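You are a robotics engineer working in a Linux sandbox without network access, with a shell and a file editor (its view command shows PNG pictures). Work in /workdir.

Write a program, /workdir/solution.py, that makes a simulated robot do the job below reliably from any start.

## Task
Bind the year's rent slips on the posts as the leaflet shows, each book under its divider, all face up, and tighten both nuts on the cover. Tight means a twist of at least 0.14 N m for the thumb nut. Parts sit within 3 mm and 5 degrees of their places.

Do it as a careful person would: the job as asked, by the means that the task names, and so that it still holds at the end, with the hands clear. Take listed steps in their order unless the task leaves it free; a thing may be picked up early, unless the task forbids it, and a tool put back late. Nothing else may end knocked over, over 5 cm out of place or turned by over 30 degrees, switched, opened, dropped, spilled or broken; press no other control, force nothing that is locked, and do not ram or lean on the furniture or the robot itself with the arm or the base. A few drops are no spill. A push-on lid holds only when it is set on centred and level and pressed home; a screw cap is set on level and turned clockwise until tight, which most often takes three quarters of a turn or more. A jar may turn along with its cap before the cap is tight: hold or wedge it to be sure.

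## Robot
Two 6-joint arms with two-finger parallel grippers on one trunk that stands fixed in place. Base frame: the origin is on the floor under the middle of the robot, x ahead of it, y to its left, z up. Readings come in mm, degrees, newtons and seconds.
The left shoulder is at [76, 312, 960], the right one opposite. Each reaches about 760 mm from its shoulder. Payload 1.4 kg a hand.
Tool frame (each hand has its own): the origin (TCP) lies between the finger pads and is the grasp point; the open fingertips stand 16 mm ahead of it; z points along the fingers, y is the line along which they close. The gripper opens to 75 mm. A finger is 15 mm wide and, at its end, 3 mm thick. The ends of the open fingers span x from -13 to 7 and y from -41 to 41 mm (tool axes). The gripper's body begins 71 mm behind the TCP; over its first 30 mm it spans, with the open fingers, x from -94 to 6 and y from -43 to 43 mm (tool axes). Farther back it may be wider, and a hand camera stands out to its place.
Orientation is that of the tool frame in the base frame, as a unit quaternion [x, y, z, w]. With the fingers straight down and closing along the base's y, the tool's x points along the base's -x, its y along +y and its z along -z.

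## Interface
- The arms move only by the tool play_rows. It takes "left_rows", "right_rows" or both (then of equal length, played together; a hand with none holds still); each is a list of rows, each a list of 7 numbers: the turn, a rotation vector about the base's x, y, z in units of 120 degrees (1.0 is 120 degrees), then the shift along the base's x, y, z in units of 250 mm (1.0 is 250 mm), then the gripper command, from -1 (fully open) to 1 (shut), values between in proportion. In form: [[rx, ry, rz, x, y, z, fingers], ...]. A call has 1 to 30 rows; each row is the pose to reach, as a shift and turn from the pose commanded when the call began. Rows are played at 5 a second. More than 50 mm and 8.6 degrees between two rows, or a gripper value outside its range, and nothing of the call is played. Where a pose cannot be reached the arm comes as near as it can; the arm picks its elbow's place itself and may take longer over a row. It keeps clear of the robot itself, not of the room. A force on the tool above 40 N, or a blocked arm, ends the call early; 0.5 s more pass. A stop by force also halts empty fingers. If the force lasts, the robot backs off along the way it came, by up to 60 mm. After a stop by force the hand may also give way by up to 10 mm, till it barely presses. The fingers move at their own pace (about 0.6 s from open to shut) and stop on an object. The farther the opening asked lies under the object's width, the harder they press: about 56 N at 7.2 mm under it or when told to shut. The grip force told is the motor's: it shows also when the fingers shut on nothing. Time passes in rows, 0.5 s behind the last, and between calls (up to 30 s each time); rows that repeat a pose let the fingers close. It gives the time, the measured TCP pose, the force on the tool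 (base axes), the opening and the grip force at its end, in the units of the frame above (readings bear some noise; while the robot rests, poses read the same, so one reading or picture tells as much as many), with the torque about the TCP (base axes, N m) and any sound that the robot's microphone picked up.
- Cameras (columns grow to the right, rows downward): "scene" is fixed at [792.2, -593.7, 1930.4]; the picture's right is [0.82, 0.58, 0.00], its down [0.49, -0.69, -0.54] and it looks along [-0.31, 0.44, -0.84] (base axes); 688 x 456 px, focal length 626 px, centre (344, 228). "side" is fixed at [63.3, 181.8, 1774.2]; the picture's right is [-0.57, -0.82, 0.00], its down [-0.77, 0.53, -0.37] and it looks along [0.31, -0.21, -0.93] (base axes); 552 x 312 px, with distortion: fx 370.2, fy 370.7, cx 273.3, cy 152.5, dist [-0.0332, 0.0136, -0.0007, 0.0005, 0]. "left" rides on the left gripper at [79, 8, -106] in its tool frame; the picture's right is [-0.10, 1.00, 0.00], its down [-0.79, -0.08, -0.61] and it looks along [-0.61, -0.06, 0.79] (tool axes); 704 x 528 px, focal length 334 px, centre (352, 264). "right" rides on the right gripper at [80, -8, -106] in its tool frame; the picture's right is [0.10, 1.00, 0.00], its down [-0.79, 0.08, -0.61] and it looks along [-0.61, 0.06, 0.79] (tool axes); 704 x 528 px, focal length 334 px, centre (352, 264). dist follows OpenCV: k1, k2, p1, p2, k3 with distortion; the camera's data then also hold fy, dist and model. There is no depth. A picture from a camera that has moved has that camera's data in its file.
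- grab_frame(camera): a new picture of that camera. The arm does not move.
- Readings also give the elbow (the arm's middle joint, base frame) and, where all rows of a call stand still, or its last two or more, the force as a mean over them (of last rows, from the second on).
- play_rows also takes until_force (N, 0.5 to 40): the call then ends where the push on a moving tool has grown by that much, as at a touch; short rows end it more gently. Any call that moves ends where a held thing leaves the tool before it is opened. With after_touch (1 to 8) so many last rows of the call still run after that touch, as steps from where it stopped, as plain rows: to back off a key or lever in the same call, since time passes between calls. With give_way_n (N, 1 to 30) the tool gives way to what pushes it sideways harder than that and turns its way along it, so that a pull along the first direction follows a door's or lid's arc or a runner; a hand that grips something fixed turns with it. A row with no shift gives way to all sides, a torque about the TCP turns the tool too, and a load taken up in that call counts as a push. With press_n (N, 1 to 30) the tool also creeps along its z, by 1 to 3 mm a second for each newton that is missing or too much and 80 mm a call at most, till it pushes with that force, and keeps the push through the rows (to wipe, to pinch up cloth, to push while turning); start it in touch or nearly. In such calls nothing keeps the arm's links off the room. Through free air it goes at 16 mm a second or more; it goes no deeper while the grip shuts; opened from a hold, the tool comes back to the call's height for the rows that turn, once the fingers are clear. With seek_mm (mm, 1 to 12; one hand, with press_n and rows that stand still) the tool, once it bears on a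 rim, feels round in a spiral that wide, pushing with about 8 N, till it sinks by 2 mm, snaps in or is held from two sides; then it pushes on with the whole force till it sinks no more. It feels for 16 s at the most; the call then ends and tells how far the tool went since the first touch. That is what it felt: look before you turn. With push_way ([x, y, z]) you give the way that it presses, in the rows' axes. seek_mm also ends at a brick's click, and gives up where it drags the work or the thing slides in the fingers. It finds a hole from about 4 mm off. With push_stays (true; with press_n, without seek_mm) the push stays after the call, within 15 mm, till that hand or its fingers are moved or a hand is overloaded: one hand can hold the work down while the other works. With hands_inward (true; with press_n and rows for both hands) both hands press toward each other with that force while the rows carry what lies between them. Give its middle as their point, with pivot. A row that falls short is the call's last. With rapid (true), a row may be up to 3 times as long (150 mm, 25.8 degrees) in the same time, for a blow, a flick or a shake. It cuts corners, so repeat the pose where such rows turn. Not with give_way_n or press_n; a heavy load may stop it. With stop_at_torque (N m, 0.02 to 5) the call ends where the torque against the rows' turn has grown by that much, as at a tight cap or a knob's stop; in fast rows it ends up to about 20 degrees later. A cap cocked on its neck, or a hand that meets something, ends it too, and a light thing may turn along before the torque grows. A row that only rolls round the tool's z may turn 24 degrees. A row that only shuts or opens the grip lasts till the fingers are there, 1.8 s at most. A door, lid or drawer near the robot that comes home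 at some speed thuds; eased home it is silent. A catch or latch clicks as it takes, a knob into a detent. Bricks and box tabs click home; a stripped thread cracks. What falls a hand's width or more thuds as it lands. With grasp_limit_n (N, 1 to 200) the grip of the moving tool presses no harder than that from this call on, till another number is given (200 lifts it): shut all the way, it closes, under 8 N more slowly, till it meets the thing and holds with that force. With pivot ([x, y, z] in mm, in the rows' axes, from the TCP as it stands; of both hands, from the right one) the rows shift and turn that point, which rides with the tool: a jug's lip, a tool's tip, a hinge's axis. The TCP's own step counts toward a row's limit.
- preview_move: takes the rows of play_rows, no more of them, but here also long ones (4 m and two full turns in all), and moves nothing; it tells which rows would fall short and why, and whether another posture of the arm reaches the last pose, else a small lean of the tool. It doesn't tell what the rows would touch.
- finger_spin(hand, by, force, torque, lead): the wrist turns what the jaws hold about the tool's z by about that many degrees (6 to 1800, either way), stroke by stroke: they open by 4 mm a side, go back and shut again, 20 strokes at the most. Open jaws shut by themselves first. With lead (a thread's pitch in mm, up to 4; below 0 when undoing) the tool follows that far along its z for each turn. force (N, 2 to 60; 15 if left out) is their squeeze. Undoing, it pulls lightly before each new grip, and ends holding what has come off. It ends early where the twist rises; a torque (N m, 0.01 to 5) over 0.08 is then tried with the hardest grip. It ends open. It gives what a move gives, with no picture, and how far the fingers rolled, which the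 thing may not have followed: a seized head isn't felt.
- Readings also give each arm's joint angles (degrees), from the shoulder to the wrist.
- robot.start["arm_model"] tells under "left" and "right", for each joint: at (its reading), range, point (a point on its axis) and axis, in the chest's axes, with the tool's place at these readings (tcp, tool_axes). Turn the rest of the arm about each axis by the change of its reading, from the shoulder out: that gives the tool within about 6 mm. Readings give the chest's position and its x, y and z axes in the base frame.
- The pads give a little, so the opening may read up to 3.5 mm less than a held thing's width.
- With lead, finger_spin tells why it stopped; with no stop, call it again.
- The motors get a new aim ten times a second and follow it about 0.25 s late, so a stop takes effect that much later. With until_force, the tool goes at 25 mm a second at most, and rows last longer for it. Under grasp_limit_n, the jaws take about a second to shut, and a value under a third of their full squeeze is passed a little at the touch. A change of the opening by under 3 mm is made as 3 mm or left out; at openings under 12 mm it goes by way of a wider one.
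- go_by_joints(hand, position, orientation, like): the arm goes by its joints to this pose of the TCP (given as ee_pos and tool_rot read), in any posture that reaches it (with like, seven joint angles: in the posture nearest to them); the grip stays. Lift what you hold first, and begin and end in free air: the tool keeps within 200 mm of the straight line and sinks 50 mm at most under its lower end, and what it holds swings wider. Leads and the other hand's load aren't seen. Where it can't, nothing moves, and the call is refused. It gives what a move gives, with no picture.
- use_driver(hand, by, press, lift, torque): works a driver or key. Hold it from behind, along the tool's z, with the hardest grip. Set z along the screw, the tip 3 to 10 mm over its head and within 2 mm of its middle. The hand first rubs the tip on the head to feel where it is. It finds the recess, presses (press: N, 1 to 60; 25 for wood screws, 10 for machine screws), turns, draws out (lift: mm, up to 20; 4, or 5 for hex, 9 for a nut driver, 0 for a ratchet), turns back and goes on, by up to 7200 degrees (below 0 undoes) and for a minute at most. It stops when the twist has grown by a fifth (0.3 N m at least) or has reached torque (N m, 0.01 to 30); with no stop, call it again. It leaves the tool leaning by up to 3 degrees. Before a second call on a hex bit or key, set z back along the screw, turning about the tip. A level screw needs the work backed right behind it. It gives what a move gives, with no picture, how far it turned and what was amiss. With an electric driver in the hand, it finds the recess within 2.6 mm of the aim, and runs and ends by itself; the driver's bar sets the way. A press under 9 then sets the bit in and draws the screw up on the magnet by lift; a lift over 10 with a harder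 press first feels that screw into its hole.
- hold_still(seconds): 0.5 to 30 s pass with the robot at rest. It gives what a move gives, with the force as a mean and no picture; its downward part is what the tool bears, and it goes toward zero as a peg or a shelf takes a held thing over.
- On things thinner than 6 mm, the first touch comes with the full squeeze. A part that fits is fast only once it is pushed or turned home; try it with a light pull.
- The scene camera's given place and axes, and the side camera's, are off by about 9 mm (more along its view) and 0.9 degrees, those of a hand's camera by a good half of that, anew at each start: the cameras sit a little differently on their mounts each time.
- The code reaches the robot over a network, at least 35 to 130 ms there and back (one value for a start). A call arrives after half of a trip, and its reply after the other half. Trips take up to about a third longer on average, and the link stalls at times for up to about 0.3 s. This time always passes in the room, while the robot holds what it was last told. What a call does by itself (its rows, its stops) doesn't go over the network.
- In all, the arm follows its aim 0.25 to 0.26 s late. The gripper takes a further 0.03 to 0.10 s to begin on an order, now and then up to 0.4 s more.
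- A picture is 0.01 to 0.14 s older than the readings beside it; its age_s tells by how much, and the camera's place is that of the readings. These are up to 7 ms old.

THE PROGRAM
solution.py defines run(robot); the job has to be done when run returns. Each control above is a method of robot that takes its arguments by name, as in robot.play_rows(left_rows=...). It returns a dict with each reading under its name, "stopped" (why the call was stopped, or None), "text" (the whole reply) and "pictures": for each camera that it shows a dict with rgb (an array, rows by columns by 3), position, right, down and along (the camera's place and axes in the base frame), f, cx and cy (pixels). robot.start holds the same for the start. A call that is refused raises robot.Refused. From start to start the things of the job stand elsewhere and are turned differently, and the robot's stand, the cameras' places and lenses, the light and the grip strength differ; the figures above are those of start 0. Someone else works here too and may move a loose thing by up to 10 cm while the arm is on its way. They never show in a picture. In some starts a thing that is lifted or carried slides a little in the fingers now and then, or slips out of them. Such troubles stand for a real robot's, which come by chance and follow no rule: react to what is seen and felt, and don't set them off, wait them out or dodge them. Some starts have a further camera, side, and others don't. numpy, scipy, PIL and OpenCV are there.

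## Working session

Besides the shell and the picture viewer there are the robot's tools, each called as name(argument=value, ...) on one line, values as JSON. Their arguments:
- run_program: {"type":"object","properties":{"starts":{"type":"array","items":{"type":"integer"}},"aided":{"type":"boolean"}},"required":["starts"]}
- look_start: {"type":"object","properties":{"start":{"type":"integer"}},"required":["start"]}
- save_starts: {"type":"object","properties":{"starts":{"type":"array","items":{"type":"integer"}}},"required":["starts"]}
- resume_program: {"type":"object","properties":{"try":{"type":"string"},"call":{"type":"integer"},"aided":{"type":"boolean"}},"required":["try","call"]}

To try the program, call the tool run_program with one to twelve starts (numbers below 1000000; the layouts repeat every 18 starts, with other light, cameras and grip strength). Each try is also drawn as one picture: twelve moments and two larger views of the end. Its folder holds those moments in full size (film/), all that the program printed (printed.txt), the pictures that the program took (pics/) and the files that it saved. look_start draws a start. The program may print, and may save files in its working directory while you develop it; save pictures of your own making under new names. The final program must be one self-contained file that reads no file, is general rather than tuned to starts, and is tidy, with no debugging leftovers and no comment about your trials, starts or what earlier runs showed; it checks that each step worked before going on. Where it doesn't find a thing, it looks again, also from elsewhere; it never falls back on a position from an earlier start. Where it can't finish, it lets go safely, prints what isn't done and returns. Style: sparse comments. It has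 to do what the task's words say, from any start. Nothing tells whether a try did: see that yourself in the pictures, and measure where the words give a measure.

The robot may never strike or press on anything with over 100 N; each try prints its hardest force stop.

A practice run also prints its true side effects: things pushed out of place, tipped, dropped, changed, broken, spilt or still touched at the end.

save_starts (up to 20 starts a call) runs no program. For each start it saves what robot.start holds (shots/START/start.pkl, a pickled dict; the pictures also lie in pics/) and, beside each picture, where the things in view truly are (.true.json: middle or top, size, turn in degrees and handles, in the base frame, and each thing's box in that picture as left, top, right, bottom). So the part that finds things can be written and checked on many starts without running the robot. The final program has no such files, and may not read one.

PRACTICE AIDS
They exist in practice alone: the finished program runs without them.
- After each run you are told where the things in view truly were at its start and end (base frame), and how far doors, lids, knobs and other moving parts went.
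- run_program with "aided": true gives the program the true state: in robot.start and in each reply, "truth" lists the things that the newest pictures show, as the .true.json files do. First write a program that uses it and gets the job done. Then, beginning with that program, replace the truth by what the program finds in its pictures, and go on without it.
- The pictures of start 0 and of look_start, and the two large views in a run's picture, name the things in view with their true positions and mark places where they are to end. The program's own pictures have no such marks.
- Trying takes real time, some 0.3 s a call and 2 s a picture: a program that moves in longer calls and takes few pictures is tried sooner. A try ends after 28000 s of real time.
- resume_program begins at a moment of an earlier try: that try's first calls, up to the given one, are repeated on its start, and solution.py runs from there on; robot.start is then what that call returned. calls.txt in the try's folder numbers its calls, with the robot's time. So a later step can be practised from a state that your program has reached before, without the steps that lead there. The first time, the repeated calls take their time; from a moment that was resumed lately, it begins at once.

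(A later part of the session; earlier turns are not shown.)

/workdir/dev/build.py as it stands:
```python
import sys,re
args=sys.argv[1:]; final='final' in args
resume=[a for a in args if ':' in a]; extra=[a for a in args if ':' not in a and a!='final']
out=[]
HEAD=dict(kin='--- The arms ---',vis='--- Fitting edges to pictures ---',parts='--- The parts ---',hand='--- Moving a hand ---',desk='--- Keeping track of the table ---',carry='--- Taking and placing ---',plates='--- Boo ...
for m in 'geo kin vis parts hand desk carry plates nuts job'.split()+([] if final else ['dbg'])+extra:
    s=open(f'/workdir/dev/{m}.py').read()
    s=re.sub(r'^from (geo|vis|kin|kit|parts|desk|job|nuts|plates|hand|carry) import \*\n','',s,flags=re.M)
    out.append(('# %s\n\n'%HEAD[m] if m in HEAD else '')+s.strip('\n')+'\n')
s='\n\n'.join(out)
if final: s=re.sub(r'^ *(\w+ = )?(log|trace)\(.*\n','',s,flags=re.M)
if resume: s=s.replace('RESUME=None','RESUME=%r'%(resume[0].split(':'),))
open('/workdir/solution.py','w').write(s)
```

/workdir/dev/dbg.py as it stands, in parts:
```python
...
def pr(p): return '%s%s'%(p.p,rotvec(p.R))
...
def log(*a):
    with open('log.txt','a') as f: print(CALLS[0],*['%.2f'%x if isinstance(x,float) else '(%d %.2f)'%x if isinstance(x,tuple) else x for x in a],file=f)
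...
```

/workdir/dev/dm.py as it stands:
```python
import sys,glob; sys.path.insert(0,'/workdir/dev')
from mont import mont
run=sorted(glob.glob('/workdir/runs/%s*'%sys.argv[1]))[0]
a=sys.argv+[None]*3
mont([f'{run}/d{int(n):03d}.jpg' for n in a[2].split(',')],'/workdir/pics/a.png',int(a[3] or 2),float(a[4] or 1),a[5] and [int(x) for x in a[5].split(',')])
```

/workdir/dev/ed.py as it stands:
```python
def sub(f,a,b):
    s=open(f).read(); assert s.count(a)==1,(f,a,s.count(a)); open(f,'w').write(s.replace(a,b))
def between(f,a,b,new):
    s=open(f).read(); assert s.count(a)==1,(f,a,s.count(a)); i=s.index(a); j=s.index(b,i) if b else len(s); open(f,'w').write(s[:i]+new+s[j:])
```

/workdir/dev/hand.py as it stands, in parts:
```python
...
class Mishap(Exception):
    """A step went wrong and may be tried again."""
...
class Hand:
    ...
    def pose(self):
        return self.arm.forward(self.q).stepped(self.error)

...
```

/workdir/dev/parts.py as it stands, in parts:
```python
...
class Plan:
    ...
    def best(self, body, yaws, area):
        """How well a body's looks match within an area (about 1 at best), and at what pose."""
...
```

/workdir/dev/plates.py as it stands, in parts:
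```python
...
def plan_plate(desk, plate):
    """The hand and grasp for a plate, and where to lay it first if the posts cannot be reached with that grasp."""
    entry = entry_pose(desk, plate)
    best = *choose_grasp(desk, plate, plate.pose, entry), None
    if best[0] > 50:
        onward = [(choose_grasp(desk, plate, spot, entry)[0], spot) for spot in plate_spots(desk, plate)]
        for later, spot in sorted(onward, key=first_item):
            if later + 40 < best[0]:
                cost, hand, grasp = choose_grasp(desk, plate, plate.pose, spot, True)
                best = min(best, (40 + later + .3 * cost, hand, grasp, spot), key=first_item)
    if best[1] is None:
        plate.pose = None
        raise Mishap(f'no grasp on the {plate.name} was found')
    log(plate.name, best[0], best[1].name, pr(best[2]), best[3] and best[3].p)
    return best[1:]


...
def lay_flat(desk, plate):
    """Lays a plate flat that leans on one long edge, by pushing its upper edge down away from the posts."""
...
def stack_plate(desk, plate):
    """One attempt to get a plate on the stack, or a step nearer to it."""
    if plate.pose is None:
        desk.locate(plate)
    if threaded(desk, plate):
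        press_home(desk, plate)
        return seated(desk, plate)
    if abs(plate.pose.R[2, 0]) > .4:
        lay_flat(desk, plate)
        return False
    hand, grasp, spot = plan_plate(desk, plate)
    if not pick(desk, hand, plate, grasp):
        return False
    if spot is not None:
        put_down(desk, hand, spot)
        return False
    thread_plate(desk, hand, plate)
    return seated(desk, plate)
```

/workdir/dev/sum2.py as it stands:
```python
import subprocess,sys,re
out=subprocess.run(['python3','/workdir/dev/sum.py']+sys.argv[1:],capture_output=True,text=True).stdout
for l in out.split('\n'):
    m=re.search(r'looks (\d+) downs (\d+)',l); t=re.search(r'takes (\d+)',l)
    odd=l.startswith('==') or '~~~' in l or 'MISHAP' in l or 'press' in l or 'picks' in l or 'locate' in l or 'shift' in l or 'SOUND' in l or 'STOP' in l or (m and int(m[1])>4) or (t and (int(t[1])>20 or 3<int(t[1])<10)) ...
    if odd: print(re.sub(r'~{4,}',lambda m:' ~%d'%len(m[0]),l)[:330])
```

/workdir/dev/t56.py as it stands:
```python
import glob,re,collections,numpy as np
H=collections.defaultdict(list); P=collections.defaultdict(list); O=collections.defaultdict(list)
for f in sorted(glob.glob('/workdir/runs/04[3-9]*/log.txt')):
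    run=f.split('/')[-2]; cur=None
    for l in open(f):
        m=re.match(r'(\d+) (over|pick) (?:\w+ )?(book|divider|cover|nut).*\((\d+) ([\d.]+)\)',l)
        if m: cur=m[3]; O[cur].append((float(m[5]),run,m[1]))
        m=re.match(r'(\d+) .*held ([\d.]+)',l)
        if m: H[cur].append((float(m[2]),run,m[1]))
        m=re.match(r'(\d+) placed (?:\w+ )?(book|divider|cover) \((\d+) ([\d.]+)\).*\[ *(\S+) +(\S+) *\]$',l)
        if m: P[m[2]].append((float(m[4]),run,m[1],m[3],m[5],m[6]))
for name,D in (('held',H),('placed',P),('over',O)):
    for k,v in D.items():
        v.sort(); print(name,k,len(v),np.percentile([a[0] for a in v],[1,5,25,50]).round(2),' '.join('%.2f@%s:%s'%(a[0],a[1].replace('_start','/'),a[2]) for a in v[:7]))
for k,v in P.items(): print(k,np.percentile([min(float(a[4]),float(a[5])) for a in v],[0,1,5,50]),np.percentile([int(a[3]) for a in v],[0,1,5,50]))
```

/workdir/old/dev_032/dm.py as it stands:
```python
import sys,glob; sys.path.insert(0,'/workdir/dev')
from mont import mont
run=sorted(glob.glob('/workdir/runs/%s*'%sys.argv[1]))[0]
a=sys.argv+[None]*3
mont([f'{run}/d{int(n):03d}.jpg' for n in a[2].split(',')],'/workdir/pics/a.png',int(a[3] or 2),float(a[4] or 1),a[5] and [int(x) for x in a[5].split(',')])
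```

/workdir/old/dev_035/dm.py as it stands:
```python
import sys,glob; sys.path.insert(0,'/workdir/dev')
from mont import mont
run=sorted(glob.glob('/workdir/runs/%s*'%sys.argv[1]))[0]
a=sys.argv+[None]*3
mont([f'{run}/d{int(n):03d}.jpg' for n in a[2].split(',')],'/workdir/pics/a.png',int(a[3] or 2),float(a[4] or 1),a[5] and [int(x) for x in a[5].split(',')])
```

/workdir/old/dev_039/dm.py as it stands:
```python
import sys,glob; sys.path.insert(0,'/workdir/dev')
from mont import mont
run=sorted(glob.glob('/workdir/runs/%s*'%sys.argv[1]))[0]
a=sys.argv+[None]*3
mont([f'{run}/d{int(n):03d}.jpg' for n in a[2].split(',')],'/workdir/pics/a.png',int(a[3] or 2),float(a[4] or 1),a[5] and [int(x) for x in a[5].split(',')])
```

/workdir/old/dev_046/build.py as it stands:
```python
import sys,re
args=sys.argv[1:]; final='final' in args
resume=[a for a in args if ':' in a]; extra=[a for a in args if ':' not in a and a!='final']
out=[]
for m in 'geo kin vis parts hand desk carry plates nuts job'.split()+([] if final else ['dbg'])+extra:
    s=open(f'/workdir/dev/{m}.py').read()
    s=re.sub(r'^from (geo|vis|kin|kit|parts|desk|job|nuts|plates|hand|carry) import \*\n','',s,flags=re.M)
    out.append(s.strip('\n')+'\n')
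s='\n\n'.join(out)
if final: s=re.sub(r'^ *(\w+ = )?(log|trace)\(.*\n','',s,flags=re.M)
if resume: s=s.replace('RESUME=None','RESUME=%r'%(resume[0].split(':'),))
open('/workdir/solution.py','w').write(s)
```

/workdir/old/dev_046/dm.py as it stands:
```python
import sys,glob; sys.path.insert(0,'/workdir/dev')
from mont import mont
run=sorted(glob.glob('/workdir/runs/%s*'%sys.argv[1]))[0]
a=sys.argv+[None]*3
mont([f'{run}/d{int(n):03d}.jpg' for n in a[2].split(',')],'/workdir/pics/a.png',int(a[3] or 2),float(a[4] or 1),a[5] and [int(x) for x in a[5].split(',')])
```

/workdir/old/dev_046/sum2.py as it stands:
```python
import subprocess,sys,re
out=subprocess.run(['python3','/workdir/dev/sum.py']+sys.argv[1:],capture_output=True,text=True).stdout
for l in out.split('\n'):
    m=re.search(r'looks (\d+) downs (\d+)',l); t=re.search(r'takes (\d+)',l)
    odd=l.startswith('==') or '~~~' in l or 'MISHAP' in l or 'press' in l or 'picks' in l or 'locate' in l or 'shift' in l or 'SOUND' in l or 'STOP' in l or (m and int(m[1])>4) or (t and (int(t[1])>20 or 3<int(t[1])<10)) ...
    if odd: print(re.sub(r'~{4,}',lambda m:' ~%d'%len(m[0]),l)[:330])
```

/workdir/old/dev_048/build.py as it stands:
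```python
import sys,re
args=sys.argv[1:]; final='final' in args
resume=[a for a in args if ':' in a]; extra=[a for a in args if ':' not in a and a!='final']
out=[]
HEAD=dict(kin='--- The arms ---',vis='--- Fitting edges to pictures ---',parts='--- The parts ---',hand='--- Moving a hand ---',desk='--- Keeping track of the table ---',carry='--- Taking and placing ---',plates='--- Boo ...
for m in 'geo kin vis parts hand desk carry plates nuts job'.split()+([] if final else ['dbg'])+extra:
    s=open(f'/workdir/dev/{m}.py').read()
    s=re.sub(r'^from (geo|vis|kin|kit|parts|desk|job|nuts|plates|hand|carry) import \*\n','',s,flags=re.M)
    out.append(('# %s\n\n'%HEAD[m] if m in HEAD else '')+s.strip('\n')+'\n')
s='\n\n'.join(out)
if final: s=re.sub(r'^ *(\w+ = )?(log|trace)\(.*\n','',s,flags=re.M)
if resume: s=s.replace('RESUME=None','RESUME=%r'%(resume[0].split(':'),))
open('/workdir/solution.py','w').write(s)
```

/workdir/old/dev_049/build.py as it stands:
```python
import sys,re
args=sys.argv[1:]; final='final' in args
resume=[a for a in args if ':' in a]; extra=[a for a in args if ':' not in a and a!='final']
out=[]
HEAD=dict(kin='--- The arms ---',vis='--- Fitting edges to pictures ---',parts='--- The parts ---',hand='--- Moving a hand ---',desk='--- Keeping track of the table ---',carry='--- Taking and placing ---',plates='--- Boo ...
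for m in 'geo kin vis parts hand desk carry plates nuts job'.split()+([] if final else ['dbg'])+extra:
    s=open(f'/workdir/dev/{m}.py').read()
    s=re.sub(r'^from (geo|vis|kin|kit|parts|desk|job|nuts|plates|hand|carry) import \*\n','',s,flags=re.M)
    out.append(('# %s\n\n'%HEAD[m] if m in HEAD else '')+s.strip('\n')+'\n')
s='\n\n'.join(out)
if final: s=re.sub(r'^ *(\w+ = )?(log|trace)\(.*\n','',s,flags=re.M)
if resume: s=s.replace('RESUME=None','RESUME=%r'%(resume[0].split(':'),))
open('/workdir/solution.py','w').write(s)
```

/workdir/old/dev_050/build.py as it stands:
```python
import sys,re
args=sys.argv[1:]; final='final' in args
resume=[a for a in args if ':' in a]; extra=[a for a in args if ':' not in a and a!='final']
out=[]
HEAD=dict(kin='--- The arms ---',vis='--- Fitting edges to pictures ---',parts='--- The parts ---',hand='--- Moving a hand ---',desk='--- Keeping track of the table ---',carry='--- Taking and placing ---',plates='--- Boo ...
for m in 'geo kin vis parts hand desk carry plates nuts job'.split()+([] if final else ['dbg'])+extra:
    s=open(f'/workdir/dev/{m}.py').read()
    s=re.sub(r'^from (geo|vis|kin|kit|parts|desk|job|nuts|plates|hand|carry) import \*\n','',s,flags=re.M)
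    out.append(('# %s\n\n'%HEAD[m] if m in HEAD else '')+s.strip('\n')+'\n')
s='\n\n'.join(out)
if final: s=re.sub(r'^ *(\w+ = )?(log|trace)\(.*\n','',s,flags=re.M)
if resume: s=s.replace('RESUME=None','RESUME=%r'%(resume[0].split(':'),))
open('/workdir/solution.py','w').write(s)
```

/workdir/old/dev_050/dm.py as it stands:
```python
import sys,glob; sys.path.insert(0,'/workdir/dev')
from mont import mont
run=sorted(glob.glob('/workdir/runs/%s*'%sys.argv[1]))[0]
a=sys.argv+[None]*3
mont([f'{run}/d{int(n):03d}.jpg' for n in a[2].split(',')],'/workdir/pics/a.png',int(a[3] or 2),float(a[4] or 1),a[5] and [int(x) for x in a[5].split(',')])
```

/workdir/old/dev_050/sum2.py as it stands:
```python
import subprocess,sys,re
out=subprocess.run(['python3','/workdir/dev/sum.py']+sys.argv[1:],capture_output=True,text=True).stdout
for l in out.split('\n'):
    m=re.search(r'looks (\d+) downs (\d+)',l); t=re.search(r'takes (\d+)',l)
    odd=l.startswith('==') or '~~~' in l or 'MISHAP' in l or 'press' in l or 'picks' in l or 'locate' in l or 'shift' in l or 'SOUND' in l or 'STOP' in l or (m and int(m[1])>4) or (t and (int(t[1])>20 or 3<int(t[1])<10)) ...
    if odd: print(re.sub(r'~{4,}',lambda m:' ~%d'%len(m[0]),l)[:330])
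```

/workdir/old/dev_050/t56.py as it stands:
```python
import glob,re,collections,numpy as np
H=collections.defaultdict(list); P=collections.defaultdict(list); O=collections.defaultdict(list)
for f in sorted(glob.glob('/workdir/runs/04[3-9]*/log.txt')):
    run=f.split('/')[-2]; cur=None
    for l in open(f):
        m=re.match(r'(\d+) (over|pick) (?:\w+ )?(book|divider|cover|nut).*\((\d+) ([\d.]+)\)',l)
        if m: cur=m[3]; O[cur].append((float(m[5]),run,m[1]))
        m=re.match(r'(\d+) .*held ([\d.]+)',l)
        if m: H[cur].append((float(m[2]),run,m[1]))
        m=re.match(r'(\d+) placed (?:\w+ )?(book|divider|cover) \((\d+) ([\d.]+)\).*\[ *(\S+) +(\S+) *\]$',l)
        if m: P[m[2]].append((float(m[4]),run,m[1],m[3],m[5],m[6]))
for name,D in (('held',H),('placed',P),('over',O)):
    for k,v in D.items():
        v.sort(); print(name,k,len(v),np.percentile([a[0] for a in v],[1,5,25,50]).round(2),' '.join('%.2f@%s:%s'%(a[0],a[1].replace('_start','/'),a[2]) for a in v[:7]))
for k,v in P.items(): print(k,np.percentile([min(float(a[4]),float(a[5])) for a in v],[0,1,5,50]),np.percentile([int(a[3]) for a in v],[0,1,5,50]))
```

resume_program(try="050_start127", call=502)

```text
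start 127: the program ran to its end; ended at 834 s after 54 calls; force stops 0; side effects: none; picture: runs/055_start127/film.png
truly, at the start (base frame, mm): yellow slip book middle [637.0, 275.0, 757.0], turned -88.0 degrees; yellow divider middle [421.0, -200.0, 754.0], turned -91.0 degrees; green slip book middle [421.0, 119.0, 757.0], turned -92.0 degrees; green divider middle [637.0, -200.0, 754.0], turned -88.0 degrees; blue slip book middle [421.0, -39.0, 757.0], turned -89.0 degrees; blue divider middle [529.0, 270.0, 754.0], turned -92.0 degrees; red slip book middle [529.0, -195.0, 757.0], turned -91.0 degrees; red divider middle [421.0, 270.0, 754.0], turned -89.0 degrees; binder cover middle [641.0, 110.0, 755.0], turned -90.0 degrees; thumb nut middle [593.0, -102.0, 751.0], turned -32.0 degrees; thumb nut middle [508.0, -100.0, 751.0], turned -92.0 degrees; post binder middle [537.0, 40.0, 777.0], turned -90.0 degrees; binder work board middle [529.0, 40.0, 741.0], turned -90.0 degrees
truly, at the end (base frame, mm): yellow slip book middle [537.0, 40.0, 755.0], turned -90.0 degrees; yellow divider middle [537.0, 34.0, 760.0], turned -89.0 degrees; green slip book middle [537.0, 39.0, 766.0], turned -89.0 degrees; green divider middle [537.0, 34.0, 771.0], turned -90.0 degrees; blue slip book middle [421.0, -39.0, 757.0], turned -89.0 degrees; blue divider middle [529.0, 270.0, 754.0], turned -92.0 degrees; red slip book middle [529.0, -195.0, 757.0], turned -91.0 degrees; red divider middle [421.0, 270.0, 754.0], turned -89.0 degrees; binder cover middle [641.0, 110.0, 755.0], turned -90.0 degrees; thumb nut middle [593.0, -102.0, 751.0], turned -32.0 degrees; thumb nut middle [508.0, -100.0, 751.0], turned -92.0 degrees
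Stopped: cut. Not done: stacking the blue book, stacking the blue divider, stacking the red book, stacking the red divider, stacking the cover, tightening the right nut, tightening the left nut.
```

```bash
cd /workdir; grep -v "rub\|SAVED\|AIM" runs/055_start127/log.txt | cut -c1-150 | sed 's/err=\[[^]]*\]//' | head -60; python3 dev/dm.py 055_start127 $(grep " see " runs/055_start127/log.txt | sed -n 3,11p | awk '{print $1}' | paste -sd,) 3 .6
```

```text
504   see n=472 sh=0.78  
504 locate green divider 1.06 [ 516.   76.  773.]
507   see n=591 sh=0.75  
507 inspect green divider 121.15 [-8.5 31.2 39. ][  0.1 -41.4   4.3] 41.38
507 press 25.06 left [ 527.7   51.1  821.3][107.2 107.4 -33.8]
509   see n=668 sh=0.79  
513   see n=921 sh=0.81  
513 inspect green divider 99.76 [-13.   31.3  22.4][ 0.1 -0.4 12.3] 0.45
513 green divider 85.43 left [ -0.6 -11.   12.2][126.4 115.3  -7.7] [ 402.3  120.6  756. ]
515   see n=978 sh=0.98  
515 over green divider (104 0.98) [-0.1 -0.1 -0. ]
517   see n=894 sh=0.96  
517 over green divider (108 0.97) [-0.  -0.1 -0.1]
519   see n=694 sh=0.93  
519 pick green divider [ 0.6 -1.1] -0.00 True (109 0.96)
522   see n=644 sh=0.96  held 0.99 [10.7 -0.1 10.3][-122.3 -119.6    7.4]
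524   see n=476 sh=0.91  held 0.99 [10.9 -0.  10.2][-122.3 -119.6    7.3]
526   see n=396 sh=0.93  held 1.00 [10.7 -0.  10.3][-122.3 -119.6    7.3]
529 green divider 31.07 left [ 0.   5.2  7.4][ 116.4 -116.4   20.5] None
531   see n=626 sh=0.96  
531 over green divider (118 1.00) [ 0.1 -0.7 -0.1]
533   see n=336 sh=0.96  
533 over green divider (118 1.00) [ 0.1 -0.6 -0.1]
535   see n=257 sh=0.93  
535 pick green divider [-0.6  1. ] -0.75 False (118 1.00)
538   see n=227 sh=0.93  held 0.95 [ 3.   0.   8.2][-116.   116.1  -19.8]
540   see n=326 sh=0.98  held 0.91 [ 3.   0.   8.2][-116.   116.1  -19.9]
542   see n=309 sh=0.97  held 0.85 [ 2.9  0.   8.1][-116.1  116.1  -19.7]
542 z 5 [-0.9  1.2  2.9 -1.   1.2  2.9] [ 0.   0.4  0.1]
544   see n=311 sh=0.97  held 0.83 [ 3.   0.   8.1][-116.   116.1  -19.7]
544 z 5 [-1.3 -0.1  2.9 -1.1 -0.1  3.3] [ 0.3 -0.  -0.1]
546   see n=312 sh=0.99  held 0.87 [ 3.   0.   8.2][-116.   116.1  -19.8]
546 z 5 [-0.  -0.6  4.6  0.2 -0.6  4.4] [-0.1  0.  -0.1]
548   see n=319 sh=0.99  held 0.83 [ 2.9  0.   8.1][-116.1  116.   -19.6]
548 z -7 [ 0.9 -1.  -6.   1.1 -1.  -6.3] [-0.2 -0.2 -0.2]
552   see n=270 sh=0.94  held 0.86 [ 3.   0.   8.2][-116.   116.   -19.9]
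552 z -31 [ -0.2  -1.  -30.3  -0.   -1.  -30.4] [-0.1 -0.2 -0.1]
555   see n=503 sh=0.97  
555 placed green divider (116 0.98) [-0.2 -0.7  0.7][ 0.   0.2  0. ] [ 0.6  0.7]
555 Traceback (most recent call last):
  File "solution.py", line 1911, in run
    persist(desk, stack_plate, plate)
    ~~~~~~~^^^^^^^^^^^^^^^^^^^^^^^^^^
  File "solution.py", line 1991, in persist
    return _persist(desk,step,thing,*a)
  File "solution.py", line 1882, in persist
    if step(desk, *args):
       ~~~~^^^^^^^^^^^^^
  File "solution.py", line 2006, in stack_plate
    if plate.shade=='blue' or CALLS[0]>560: raise SystemError('cut')
                                            ^^^^^^^^^^^^^^^^^^^^^^^^
SystemError: cut
```

View /workdir/pics/a.png

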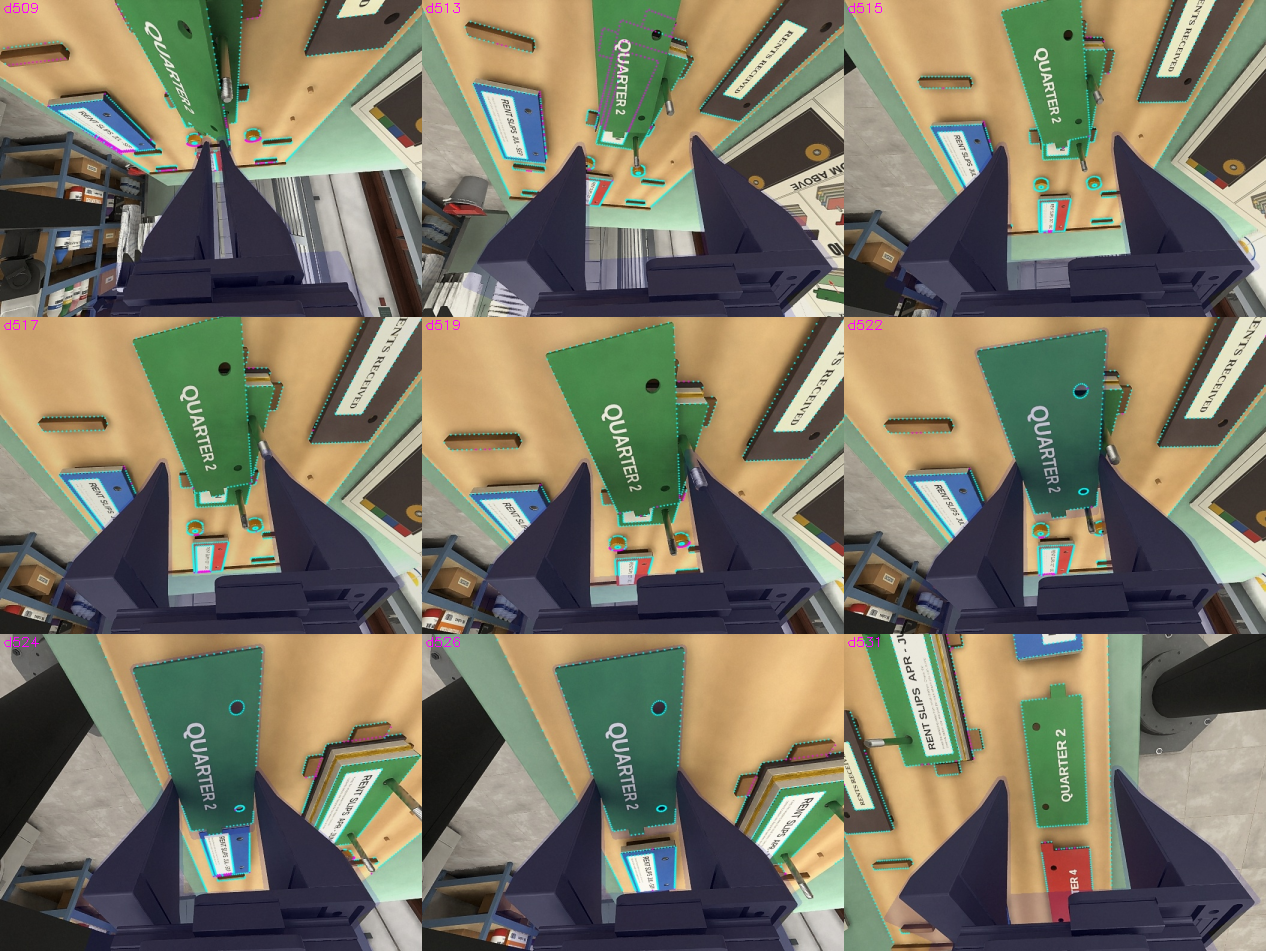

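```bash
cd /workdir/dev && python3 - <<'EOF'
from ed import *
sub('plates.py',"""    if abs(plate.pose.R[2, 0]) > .4:
        lay_flat(desk, plate)
        return False
    hand, grasp, spot = plan_plate(desk, plate)
""","""    hand, grasp, spot = plan_plate(desk, plate)
    if hand is None and abs(plate.pose.R[2, 0]) > .35:
        lay_flat(desk, plate)
        return False
    if hand is None:
        plate.pose = None
        raise Mishap(f'no grasp on the {plate.name} was found')
""")
sub('plates.py',"""    if best[1] is None:
        plate.pose = None
        raise Mishap(f'no grasp on the {plate.name} was found')
    log(plate.name, best[0], best[1].name, pr(best[2]), best[3] and best[3].p)
""","""    log(plate.name, best[0], best[1] and best[1].name, best[1] and pr(best[2]), best[3] and best[3].p)
""")
EOF
python3 build.py; cp -r /workdir/dev /workdir/old/dev_056; cat sum.py | head -30
```

```text
import sys,glob,re
for pat in sys.argv[1:]:
  for run in sorted(glob.glob('/workdir/runs/%s*'%pat)):
    print('==',run.split('/')[-1]); line=''; z=0; d=0; pk=0
    def flush():
        global line,z,d,pk
        if line: print(line+(' | picks %d'%pk if pk>1 else '')+(' | looks %d downs %d'%(z,d) if z else ''))
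        line='';z=d=pk=0
    try: L=open(run+'/log.txt').read().split('\n')
    except OSError: continue
    takes=0
    for l in L:
        w=l.split()
        if len(w)<2 or w[1]=='see': continue
        if re.match(r'\d+ (\w+ )?(book|divider|cover|nut|shift) [\d.]+ (left|right)',l): flush(); line=re.sub(r'\s+',' ',l)
        elif w[1]=='z':
            if w[2]=='5': z+=1
            else: d+=1
        elif w[1]=='pick': pk+=1
        elif w[1]=='take': takes+=1
        elif w[1]=='SAVED': line+=' '+w[2]+(' takes %d'%takes if takes else ''); takes=0; flush()
        elif w[1]=='placed': line+=' high '+l[l.rindex('['):]
        elif w[1] in('over','turn','TEXT') or int(w[0])<12 or 'torque grew' in l: pass
        elif w[1]=='rub': line+='~'
        elif w[1]=='AIM': line+=' AIM'
        elif w[1]=='STOP' and 'orque' not in l and len(l)<12: line+=' S'
        else: line+=' {'+re.sub(r'\s+',' ',l)[:90]+'}'
    flush()
```

run_program(starts=[145,135,136,129,137,134])

```text
start 145: the program ran to its end; ended at 1090 s after 657 calls; force stops 0; side effects: none; picture: runs/056_start145/film.png
truly, at the start (base frame, mm): yellow slip book middle [637.0, 275.0, 757.0], turned -88.0 degrees; yellow divider middle [421.0, -200.0, 754.0], turned -91.0 degrees; green slip book middle [421.0, 119.0, 757.0], turned -92.0 degrees; green divider middle [637.0, -200.0, 754.0], turned -88.0 degrees; blue slip book middle [421.0, -39.0, 757.0], turned -89.0 degrees; blue divider middle [529.0, 270.0, 754.0], turned -92.0 degrees; red slip book middle [529.0, -195.0, 757.0], turned -91.0 degrees; red divider middle [421.0, 270.0, 754.0], turned -89.0 degrees; binder cover middle [641.0, 110.0, 755.0], turned -90.0 degrees; thumb nut middle [593.0, -102.0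, 751.0], turned -32.0 degrees; thumb nut middle [508.0, -100.0, 751.0], turned -92.0 degrees; post binder middle [537.0, 40.0, 777.0], turned -90.0 degrees; binder work board middle [529.0, 40.0, 741.0], turned -90.0 degrees
truly, at the end (base frame, mm): yellow slip book middle [537.0, 39.0, 755.0], turned -90.0 degrees; yellow divider middle [537.0, 34.0, 760.0], turned -90.0 degrees; green slip book middle [538.0, 39.0, 766.0], turned -90.0 degrees; green divider middle [537.0, 35.0, 771.0], turned -90.0 degrees; blue slip book middle [537.0, 39.0, 777.0], turned -90.0 degrees; blue divider middle [537.0, 35.0, 782.0], turned -90.0 degrees; red slip book middle [538.0, 40.0, 788.0], turned -90.0 degrees; red divider middle [537.0, 34.0, 793.0], turned -90.0 degrees; binder cover middle [538.0, 40.0, 797.0], turned -90.0 degrees; thumb nut middle [553.0, 0.0, 806.0], turned -67.0 degrees; thumb nut middle [553.0, 80.0, 806.0], turned -101.0 degrees

start 135: the program ran to its end; ended at 812 s after 497 calls; force stops 0; side effects: none; picture: runs/056_start135/film.png
truly, at the start (base frame, mm): yellow slip book middle [537.0, 75.0, 757.0], turned -88.0 degrees; yellow divider middle [321.0, -400.0, 754.0], turned -91.0 degrees; green slip book middle [321.0, -81.0, 757.0], turned -92.0 degrees; green divider middle [537.0, -400.0, 754.0], turned -88.0 degrees; blue slip book middle [321.0, -239.0, 757.0], turned -89.0 degrees; blue divider middle [429.0, 70.0, 754.0], turned -92.0 degrees; red slip book middle [429.0, -395.0, 757.0], turned -91.0 degrees; red divider middle [321.0, 70.0, 754.0], turned -89.0 degrees; binder cover middle [541.0, -90.0, 755.0], turned -90.0 degrees; thumb nut middle [409.0, -263.0, 751.0], turned -2.0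 degrees; thumb nut middle [557.0, -183.0, 751.0], turned 118.0 degrees; post binder middle [437.0, -160.0, 777.0], turned -90.0 degrees; binder work board middle [429.0, -160.0, 741.0], turned -90.0 degrees
truly, at the end (base frame, mm): yellow slip book middle [436.0, -160.0, 755.0], turned -90.0 degrees; yellow divider middle [437.0, -165.0, 760.0], turned -91.0 degrees; green slip book middle [437.0, -160.0, 766.0], turned -90.0 degrees; green divider middle [437.0, -166.0, 771.0], turned -91.0 degrees; blue slip book middle [437.0, -160.0, 777.0], turned -91.0 degrees; blue divider middle [437.0, -166.0, 782.0], turned -91.0 degrees; red slip book middle [437.0, -160.0, 788.0], turned -91.0 degrees; red divider middle [437.0, -166.0, 793.0], turned -91.0 degrees; binder cover middle [437.0, -160.0, 797.0], turned -91.0 degrees; thumb nut middle [453.0, -200.0, 806.0], turned -3.0 degrees; thumb nut middle [453.0, -120.0, 806.0], turned 102.0 degrees; post binder middle [437.0, -160.0, 777.0], turned -90.0 degrees; binder work board middle [429.0, -160.0, 741.0], turned -90.0 degrees
Trying again: the blue book slipped out of the fingers.
Trying again: the nut slipped out of the fingers.

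start 136: the program ran to its end; ended at 873 s after 531 calls; force stops 0; side effects: none; picture: runs/056_start136/film.png
truly, at the start (base frame, mm): yellow slip book middle [587.0, 225.0, 757.0], turned -88.0 degrees; yellow divider middle [371.0, -250.0, 754.0], turned -91.0 degrees; green slip book middle [371.0, 69.0, 757.0], turned -92.0 degrees; green divider middle [587.0, -250.0, 754.0], turned -88.0 degrees; blue slip book middle [371.0, -89.0, 757.0], turned -89.0 degrees; blue divider middle [479.0, 220.0, 754.0], turned -92.0 degrees; red slip book middle [479.0, -245.0, 757.0], turned -91.0 degrees; red divider middle [371.0, 220.0, 754.0], turned -89.0 degrees; binder cover middle [591.0, 60.0, 755.0], turned -90.0 degrees; thumb nut middle [496.0, -141.0, 751.0], turned -160.0 degrees; thumb nut middle [589.0, -100.0, 751.0], turned 28.0 degrees; post binder middle [487.0, -10.0, 777.0], turned -90.0 degrees; binder work board middle [479.0, -10.0, 741.0], turned -90.0 degrees
truly, at the end (base frame, mm): yellow slip book middle [487.0, -10.0, 755.0], turned -91.0 degrees; yellow divider middle [487.0, -14.0, 760.0], turned -91.0 degrees; green slip book middle [487.0, -10.0, 766.0], turned -90.0 degrees; green divider middle [487.0, -15.0, 771.0], turned -91.0 degrees; blue slip book middle [487.0, -10.0, 777.0], turned -91.0 degrees; blue divider middle [487.0, -15.0, 782.0], turned -91.0 degrees; red slip book middle [487.0, -10.0, 788.0], turned -91.0 degrees; red divider middle [488.0, -15.0, 793.0], turned -90.0 degrees; binder cover middle [488.0, -10.0, 797.0], turned -90.0 degrees; thumb nut middle [503.0, -50.0, 806.0], turned 171.0 degrees; thumb nut middle [503.0, 30.0, 806.0], turned -34.0 degrees

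start 129: the program ran to its end; ended at 856 s after 523 calls; force stops 0; side effects: none; picture: runs/056_start129/film.png
truly, at the start (base frame, mm): yellow slip book middle [587.0, 125.0, 757.0], turned -88.0 degrees; yellow divider middle [371.0, -350.0, 754.0], turned -91.0 degrees; green slip book middle [371.0, -31.0, 757.0], turned -92.0 degrees; green divider middle [587.0, -350.0, 754.0], turned -88.0 degrees; blue slip book middle [371.0, -189.0, 757.0], turned -89.0 degrees; blue divider middle [479.0, 120.0, 754.0], turned -92.0 degrees; red slip book middle [479.0, -345.0, 757.0], turned -91.0 degrees; red divider middle [371.0, 120.0, 754.0], turned -89.0 degrees; binder cover middle [591.0, -40.0, 755.0], turned -90.0 degrees; thumb nut middle [597.0, -194.0, 751.0], turned -115.0 degrees; thumb nut middle [555.0, -229.0, 751.0], turned -77.0 degrees
truly, at the end (base frame, mm): yellow slip book middle [487.0, -110.0, 755.0], turned -91.0 degrees; yellow divider middle [487.0, -116.0, 760.0], turned -90.0 degrees; green slip book middle [487.0, -109.0, 766.0], turned -91.0 degrees; green divider middle [487.0, -116.0, 771.0], turned -90.0 degrees; blue slip book middle [487.0, -111.0, 777.0], turned -90.0 degrees; blue divider middle [487.0, -116.0, 782.0], turned -90.0 degrees; red slip book middle [487.0, -110.0, 788.0], turned -90.0 degrees; red divider middle [487.0, -115.0, 793.0], turned -91.0 degrees; binder cover middle [487.0, -110.0, 797.0], turned -91.0 degrees; thumb nut middle [503.0, -70.0, 806.0], turned -135.0 degrees; thumb nut middle [503.0, -150.0, 806.0], turned -103.0 degrees

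start 137: the program ran to its end; ended at 797 s after 476 calls; force stops 0; side effects: none; picture: runs/056_start137/film.png
truly, at the start (base frame, mm): yellow slip book middle [537.0, 125.0, 757.0], turned -88.0 degrees; yellow divider middle [321.0, -350.0, 754.0], turned -91.0 degrees; green slip book middle [321.0, -31.0, 757.0], turned -92.0 degrees; green divider middle [537.0, -350.0, 754.0], turned -88.0 degrees; blue slip book middle [321.0, -189.0, 757.0], turned -89.0 degrees; blue divider middle [429.0, 120.0, 754.0], turned -92.0 degrees; red slip book middle [429.0, -345.0, 757.0], turned -91.0 degrees; red divider middle [321.0, 120.0, 754.0], turned -89.0 degrees; binder cover middle [541.0, -40.0, 755.0], turned -90.0 degrees; thumb nut middle [552.0, -211.0, 751.0], turned 161.0 degrees; thumb nut middle [458.0, -227.0, 751.0], turned 135.0 degrees; post binder middle [437.0, -110.0, 777.0], turned -90.0 degrees; binder work board middle [429.0, -110.0, 741.0], turned -90.0 degrees
truly, at the end (base frame, mm): yellow slip book middle [436.0, -110.0, 755.0], turned -90.0 degrees; yellow divider middle [436.0, -116.0, 760.0], turned -90.0 degrees; green slip book middle [437.0, -110.0, 766.0], turned -91.0 degrees; green divider middle [436.0, -115.0, 771.0], turned -91.0 degrees; blue slip book middle [437.0, -110.0, 777.0], turned -90.0 degrees; blue divider middle [437.0, -116.0, 782.0], turned -91.0 degrees; red slip book middle [437.0, -110.0, 788.0], turned -91.0 degrees; red divider middle [437.0, -115.0, 793.0], turned -91.0 degrees; binder cover middle [437.0, -110.0, 797.0], turned -91.0 degrees; thumb nut middle [453.0, -150.0, 806.0], turned 174.0 degrees; thumb nut middle [453.0, -70.0, 806.0], turned 114.0 degrees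; post binder middle [437.0, -110.0, 777.0], turned -90.0 degrees; binder work board middle [429.0, -110.0, 741.0], turned -90.0 degrees
Trying again: the nut does not show where it was.

start 134: the program ran to its end; ended at 953 s after 579 calls; force stops 0; side effects: none; picture: runs/056_start134/film.png
truly, at the start (base frame, mm): yellow slip book middle [587.0, 175.0, 757.0], turned -88.0 degrees; yellow divider middle [371.0, -300.0, 754.0], turned -91.0 degrees; green slip book middle [371.0, 19.0, 757.0], turned -92.0 degrees; green divider middle [587.0, -300.0, 754.0], turned -88.0 degrees; blue slip book middle [371.0, -139.0, 757.0], turned -89.0 degrees; blue divider middle [479.0, 170.0, 754.0], turned -92.0 degrees; red slip book middle [479.0, -295.0, 757.0], turned -91.0 degrees; red divider middle [371.0, 170.0, 754.0], turned -89.0 degrees; binder cover middle [591.0, 10.0, 755.0], turned -90.0 degrees; thumb nut middle [309.0, 20.0, 739.0], turned -29.0 degrees; thumb nut middle [435.0, -193.0, 751.0], turned -53.0 degrees; post binder middle [487.0, -60.0, 777.0], turned -90.0 degrees; binder work board middle [479.0, -60.0, 741.0], turned -90.0 degrees
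truly, at the end (base frame, mm): yellow slip book middle [487.0, -60.0, 755.0], turned -90.0 degrees; yellow divider middle [487.0, -66.0, 760.0], turned -90.0 degrees; green slip book middle [487.0, -60.0, 766.0], turned -90.0 degrees; green divider middle [487.0, -65.0, 771.0], turned -90.0 degrees; blue slip book middle [486.0, -61.0, 777.0], turned -90.0 degrees; blue divider middle [487.0, -66.0, 782.0], turned -90.0 degrees; red slip book middle [487.0, -61.0, 788.0], turned -90.0 degrees; red divider middle [487.0, -66.0, 793.0], turned -90.0 degrees; binder cover middle [487.0, -60.0, 797.0], turned -90.0 degrees; thumb nut middle [503.0, -20.0, 806.0], turned -63.0 degrees; thumb nut middle [502.0, -100.0, 806.0], turned -87.0 degrees
```

```bash
cd /workdir && ls runs | tail -8 | tr '\n' ' ' && python3 dev/sum2.py 056 | cut -c1-260 | head -60; sed -i 's#04\[3-9\]\*#056*#' dev/t56.py && python3 dev/t56.py | cut -c1-170
```

```text
054_start127 055_start127 056_start129 056_start134 056_start135 056_start136 056_start137 056_start145 == 056_start129
162 blue divider 58.49 left [-0. 1.6 7.3][124.7 124.7 -5.4] [368. -1.8 756. ] | picks 2
181 blue divider 18.89 right [-0. -3. 7.8][-122. 122. 10.7] None ~8 high [-0.  -0.1] t=315 | looks 3 downs 5
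== 056_start134
374 shift 32.72 right [ 312.6 16.8 750.5][ 6. 169.9 -0.5] [ 381.7 -143.8 745. ] 24.74 {394 inspect nut 70.00 [-114.6 -80.6 3.1][-1.4 0.1 -0.5] 1.40} | picks 2
394 nut 23.19 right [-3.1 4.2 6.7][ 70.9 140. -15.7] AIM~ {417 wrench right -20 84.87 -23.13} t=902 takes 25 | picks 2 | looks 1 downs 2
 {543 wrench right -15 124.98 -79.02} t=928 takes 4
== 056_start135
123 blue book 6.50 right [-0. 1.6 3.8][124.7 124.7 -5.4] None {133 STOP stopped in row 4 (right hand): the held thing left the tool;} {133 MISHAP the blue book slipped out of the fingers} {136 locate blue book 0.97 [ 306. -233. 761.]} {138 inspect blue book 21
255 nut 9.18 right [ 1. 4.2 6.6][133.2 105.3 -17.5] {265 STOP stopped in row 4 (right hand): the held thing left the tool;} {265 MISHAP the nut slipped out of the fingers} {268 locate nut 0.95 [ 417. -272. 757.]} {270 inspect nut 41.40 [ -2.6 -118.2 5. ][ 37.7
270 shift 23.97 right [ 418.8 -274.1 763. ][ -45.2 -152.1 -8.8] [ 359.9 -312.1 745. ] 18.00 {288 inspect nut 68.01 [ -62.7 -158.2 6.8][ 0.5 -0.6 16. ] 0.75}
288 nut 8.05 right [ 4. -1.7 6.6][-171.9 35.6 22.6] {311 wrench right -15 123.16 -92.84} t=583 takes 12 | picks 2 | looks 3 downs 1
== 056_start136
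10 yellow book 52.35 left [-0. 19.6 4.7][116.4 116.4 -20.5] None high [ 0.8  1. ] t=59 | picks 2 | looks 3 downs 2
39 yellow divider 22.38 right [ 0. -3.8 7.2][-119.3 -119.3 -15.7] None ~5 high [ 0.9  1.2] t=106 | looks 2 downs 4
169 red book 22.61 right [ 0. -2.5 3.4][-122. -122. -10.7] None ~4 high [ 0.3  0.4] t=273 | looks 2 downs 4
== 056_start137
116 blue book 6.81 right [-0. 1.6 3.8][124.7 124.7 -5.4] None high [ 0.3  0.7] t=208 | looks 5 downs 2
240 nut 11.16 right [-4. 1.5 6.6][ 30. 162.5 -4. ]~ {264 wrench right -15 127.78 -88.22} t=528 takes 12 | picks 2 | looks 2 downs 2
334 nut 10.45 right [ 2.7 3.4 6.6][155.5 74.3 -20.5] {338 MISHAP the nut does not show where it was} {340 locate nut 0.54 [ 438. 157. 757.]} AIM {346 locate nut 0.42 [ 312. 58. 757.]} {350 locate nut 0.62 [ 375. -245. 757.]} {352 inspect nut 70.00 [ -59. -127.
352 nut 10.14 right [ 2.3 3.7 6.6][149.7 83.7 -19.7] AIM ~5 {379 wrench right -15 137.31 -78.69} t=753 takes 12 | looks 2 downs 2
== 056_start145
28 yellow book 73.06 left [-0. 22.1 10.6][110.4 110.4 -29.6] None ~31 high [ 0.9  1.1] t=146 | looks 3 downs 6
338 nut 45.62 right [-5.8 0.3 6.4][ 4.2 144.9 -1.3] {357 wrench right -35 79.89 -16.11} t=789 takes 25 | looks 2 downs 1
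 {634 wrench left -25 38.17 -87.83} t=1085 takes 4
held book 177 [0.81 0.86 0.91 0.97] 0.77@056/145:92 0.80@056/134:32 0.81@056/134:81 0.82@056/145:87 0.83@056/136:36 0.84@056/134:79 0.84@056/134:86
held divider 166 [0.8  0.81 0.87 0.92] 0.79@056/129:82 0.80@056/129:131 0.80@056/129:134 0.80@056/136:159 0.80@056/145:179 0.81@056/129:79 0.81@056/134:237
held cover 50 [0.83 0.86 0.91 0.96] 0.83@056/134:275 0.83@056/134:276 0.85@056/137:235 0.87@056/136:236 0.87@056/136:238 0.87@056/137:234 0.88@056/129:300
held nut 72 [0.43 0.62 0.95 1.  ] 0.43@056/145:349 0.43@056/145:353 0.48@056/145:351 0.48@056/145:355 0.73@056/134:385 0.74@056/135:391 0.80@056/129:410
placed book 24 [0.9  0.98 0.99 1.  ] 0.88@056/145:146 0.98@056/135:53 0.98@056/145:95 0.99@056/129:53 0.99@056/134:159 0.99@056/134:35 0.99@056/134:89
placed divider 24 [0.94 0.96 0.98 1.  ] 0.94@056/129:85 0.96@056/134:129 0.96@056/137:67 0.97@056/135:77 0.98@056/134:59 0.98@056/136:73 0.98@056/137:116
placed cover 6 [0.91 0.92 0.96 0.98] 0.91@056/137:238 0.96@056/134:279 0.98@056/135:253 0.98@056/145:335 0.99@056/129:303 1.00@056/136:264
over book 88 [0.92 0.97 1.   1.  ] 0.91@056/134:65 0.92@056/145:194 0.95@056/134:14 0.96@056/134:16 0.97@056/135:33 0.98@056/129:33 0.98@056/145:30
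over divider 85 [0.88 0.97 0.99 1.  ] 0.86@056/145:98 0.88@056/145:102 0.96@056/129:184 0.97@056/134:91 0.97@056/137:147 0.97@056/137:197 0.98@056/134:93
over cover 30 [0.91 0.93 0.98 0.99] 0.91@056/135:236 0.91@056/136:231 0.95@056/134:264 0.96@056/135:234 0.97@056/129:286 0.97@056/145:320 0.98@056/136:248
over nut 51 [0.37 0.82 0.94 0.99] 0.00@056/137:338 0.74@056/134:376 0.81@056/134:283 0.83@056/137:359 0.84@056/135:274 0.84@056/137:357 0.86@056/134:396
book [0.    0.023 0.1   0.6  ] [175.   176.15 180.6  207.  ]
divider [-0.6   -0.508 -0.2    0.3  ] [ 93.    94.61 100.6  112.  ]
cover [-1.    -0.985 -0.925 -0.7  ] [162.  162.5 164.5 175.5]
```

```bash
cd /workdir && python3 dev/build.py final && python3 -m py_compile solution.py && wc -l solution.py && awk 'length>120' solution.py | head -3; grep -n "SEEN\|log(\|trace(\|pr(\|truth\|open(\|pickle\|imwrite\|attitudes" solution.py | head; python3 -m pyflakes solution.py 2>&1 | head -5; python3 - <<'EOF'
import ast,re
s=open('/workdir/solution.py').read(); t=ast.parse(s)
names=[n.name for n in ast.walk(t) if isinstance(n,(ast.FunctionDef,ast.ClassDef))]+[x.id for n in t.body if isinstance(n,ast.Assign) for a in n.targets for x in ast.walk(a) if isinstance(x,ast.Name)]
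print('unused:',[n for n in names if len(re.findall(r'\b%s\b'%n,s))<2 and not n.startswith('__')])
st={n.attr for n in ast.walk(t) if isinstance(n,ast.Attribute) and isinstance(n.ctx,ast.Store)}; ld={n.attr for n in ast.walk(t) if isinstance(n,ast.Attribute) and isinstance(n.ctx,ast.Load)}
print('stored only:',st-ld)
EOF
grep -n "\.points" solution.py; sed -n '/^def plan_plate/,/^def seat_pose/p;/^def poise/,/^# --- Nuts/p' solution.py
```

```text
1897 solution.py
python3.13: No module named pyflakes
unused: []
stored only: {'doubt'}
131:        self.points, self.zero = points, Pose(tool.p, tool.R.round())
137:            pose = pose.turned(q[j] * self.axes[j], self.points[j])
422:        self.owner, self.points = np.zeros(0, int), np.zeros((0, 3))
450:            self.good, self.owner, self.points = found & (np.abs(miss) < 1.), own, P
656:        self.points = np.dstack([self.CORNER[0] + self.STEP * i, self.CORNER[1] + self.STEP * j, z + 0 * i])
657:        Q = cam.inv(self.points)
675:                top = float(score.max()), Pose(self.points.reshape(-1, 3)[score.argmax()], rz(yaw))
1001:                area = (np.abs(self.binder.pose.inv(plan.points)[..., :2]) < HALF).all(2)
1003:                area = self.board.pose is None or self.board.pose.inv(plan.points)[..., 0] < LEAFLET_X
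1005:                area = area & (np.linalg.norm((plan.points - near)[..., :2], axis=2) < 50)
def plan_plate(desk, plate):
    """The hand and grasp for a plate, and where to lay it first if the posts cannot be reached with that grasp."""
    entry = entry_pose(desk, plate)
    best = *choose_grasp(desk, plate, plate.pose, entry), None
    if best[0] > 50:
        onward = [(choose_grasp(desk, plate, spot, entry)[0], spot) for spot in plate_spots(desk, plate)]
        for later, spot in sorted(onward, key=first_item):
            if later + 40 < best[0]:
                cost, hand, grasp = choose_grasp(desk, plate, plate.pose, spot, True)
                best = min(best, (40 + later + .3 * cost, hand, grasp, spot), key=first_item)
    return best[1:]


def seat_pose(desk, plate):
def poise(desk, plate, xs, y=0.):
    """Brings shut fingers over a plate, at one of the spots xs across it; gives the hand and where it would touch."""
    options = []
    for hand, x, yaw, pitch in itertools.product(desk.hands, xs, (90, -90), range(-35, 11, 5)):
        pose = tips_at(plate.pose([x, y, 0]), desk.binder.pose.R @ facing(yaw, pitch))
        if not desk.blocked(pose(gripper_points(8)) - 3 * UP, plate, *desk.stack):
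            cost = abs(x - xs[0]) + .4 * abs(pitch + 5) + 10 * (hand is not desk.working)
            options.append((cost + 3 * strain(hand, pose, pose.shifted(15 * UP)), hand, pose))
    cost, hand, pose = min(options, key=first_item, default=[np.inf] * 3)
    if cost == np.inf:
        plate.pose = None
        raise Mishap(f'the {plate.name} cannot be pressed down')
    desk.use(hand)
    hand.opening = 2.
    hand.travel(pose.shifted(15 * UP), CLEAR)
    desk.observe(hand)
    return hand, pose


def press_home(desk, plate):
    """Rubs a plate that has caught on the posts with the shut fingers."""
    hand, pose = poise(desk, plate, (16, 4, -6))
    hand.glide(pose.shifted(-4 * UP), step=4)
    hand.rub(pose, 70 * plate.pressed, 8)
    plate.pressed += 1
    hand.opening = OPEN
    hand.rise(CLEAR + 10)


def lay_flat(desk, plate):
    """Lays a plate flat that leans on one long edge, by pushing its upper edge down away from the posts."""
    upper, posts = np.sign(plate.pose.R[2, 0]) * np.array([20, 14]), desk.binder.pose(HOLES)[:, :2]
    y = max((-32, 0, 32), key=lambda y: min(norm(plate.pose([upper[0], y, 0])[:2] - post) for post in posts))
    hand, pose = poise(desk, plate, upper, y)
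    level = plate.pose(plate.corners)[:, 2].min() + plate.thick
    hand.glide(pose, hand.within_reach(pose.shifted((level - pose(TIPS)[:, 2].min()) * UP)), step=3)
    plate.pose = Pose([*plate.pose.p[:2], level], rz(plate.pose.yaw))
    hand.rise(CLEAR + 10)
    desk.locate(plate)


def seated(desk, plate):
    """Checks that the plate lies flat on top of the stack, and adds it to the stack if so."""
    seat = seat_pose(desk, plate)
    plate.pose, plate.give, plate.ways = seat, 1., plate.askew
    desk.stack.append(plate)
    fit = desk.observe(desk.working, [plate])
    off = seat.inv @ plate.pose
    high = off(HOLES)[:, 2]
    caught = POST_SHOULDER - sum(p.thick for p in desk.stack[:-1])
    allowed = np.clip(caught / 2, 1.7, 4.5) + .4 * plate.pressed
    if not fit or fit.support(plate)[1] < .72 or not plate.shows(desk.working.view, fit.cam, plate.pose):
        plate.pose = None
    elif threaded(desk, plate) and max(high.max(), 1.2 * np.ptp(high)) < allowed:
        plate.pose, plate.ways = Pose([*plate.pose.p[:2], seat.p[2]], rz(plate.pose.yaw)), FLAT
        return True
    desk.stack.pop()
    return False


def stack_plate(desk, plate):
    """One attempt to get a plate on the stack, or a step nearer to it."""
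    if plate.pose is None:
        desk.locate(plate)
    if threaded(desk, plate):
        press_home(desk, plate)
        return seated(desk, plate)
    hand, grasp, spot = plan_plate(desk, plate)
    if hand is None and abs(plate.pose.R[2, 0]) > .35:
        lay_flat(desk, plate)
        return False
    if hand is None:
        plate.pose = None
        raise Mishap(f'no grasp on the {plate.name} was found')
    if not pick(desk, hand, plate, grasp):
        return False
    if spot is not None:
        put_down(desk, hand, spot)
        return False
    thread_plate(desk, hand, plate)
    return seated(desk, plate)


# --- Nuts ---
```

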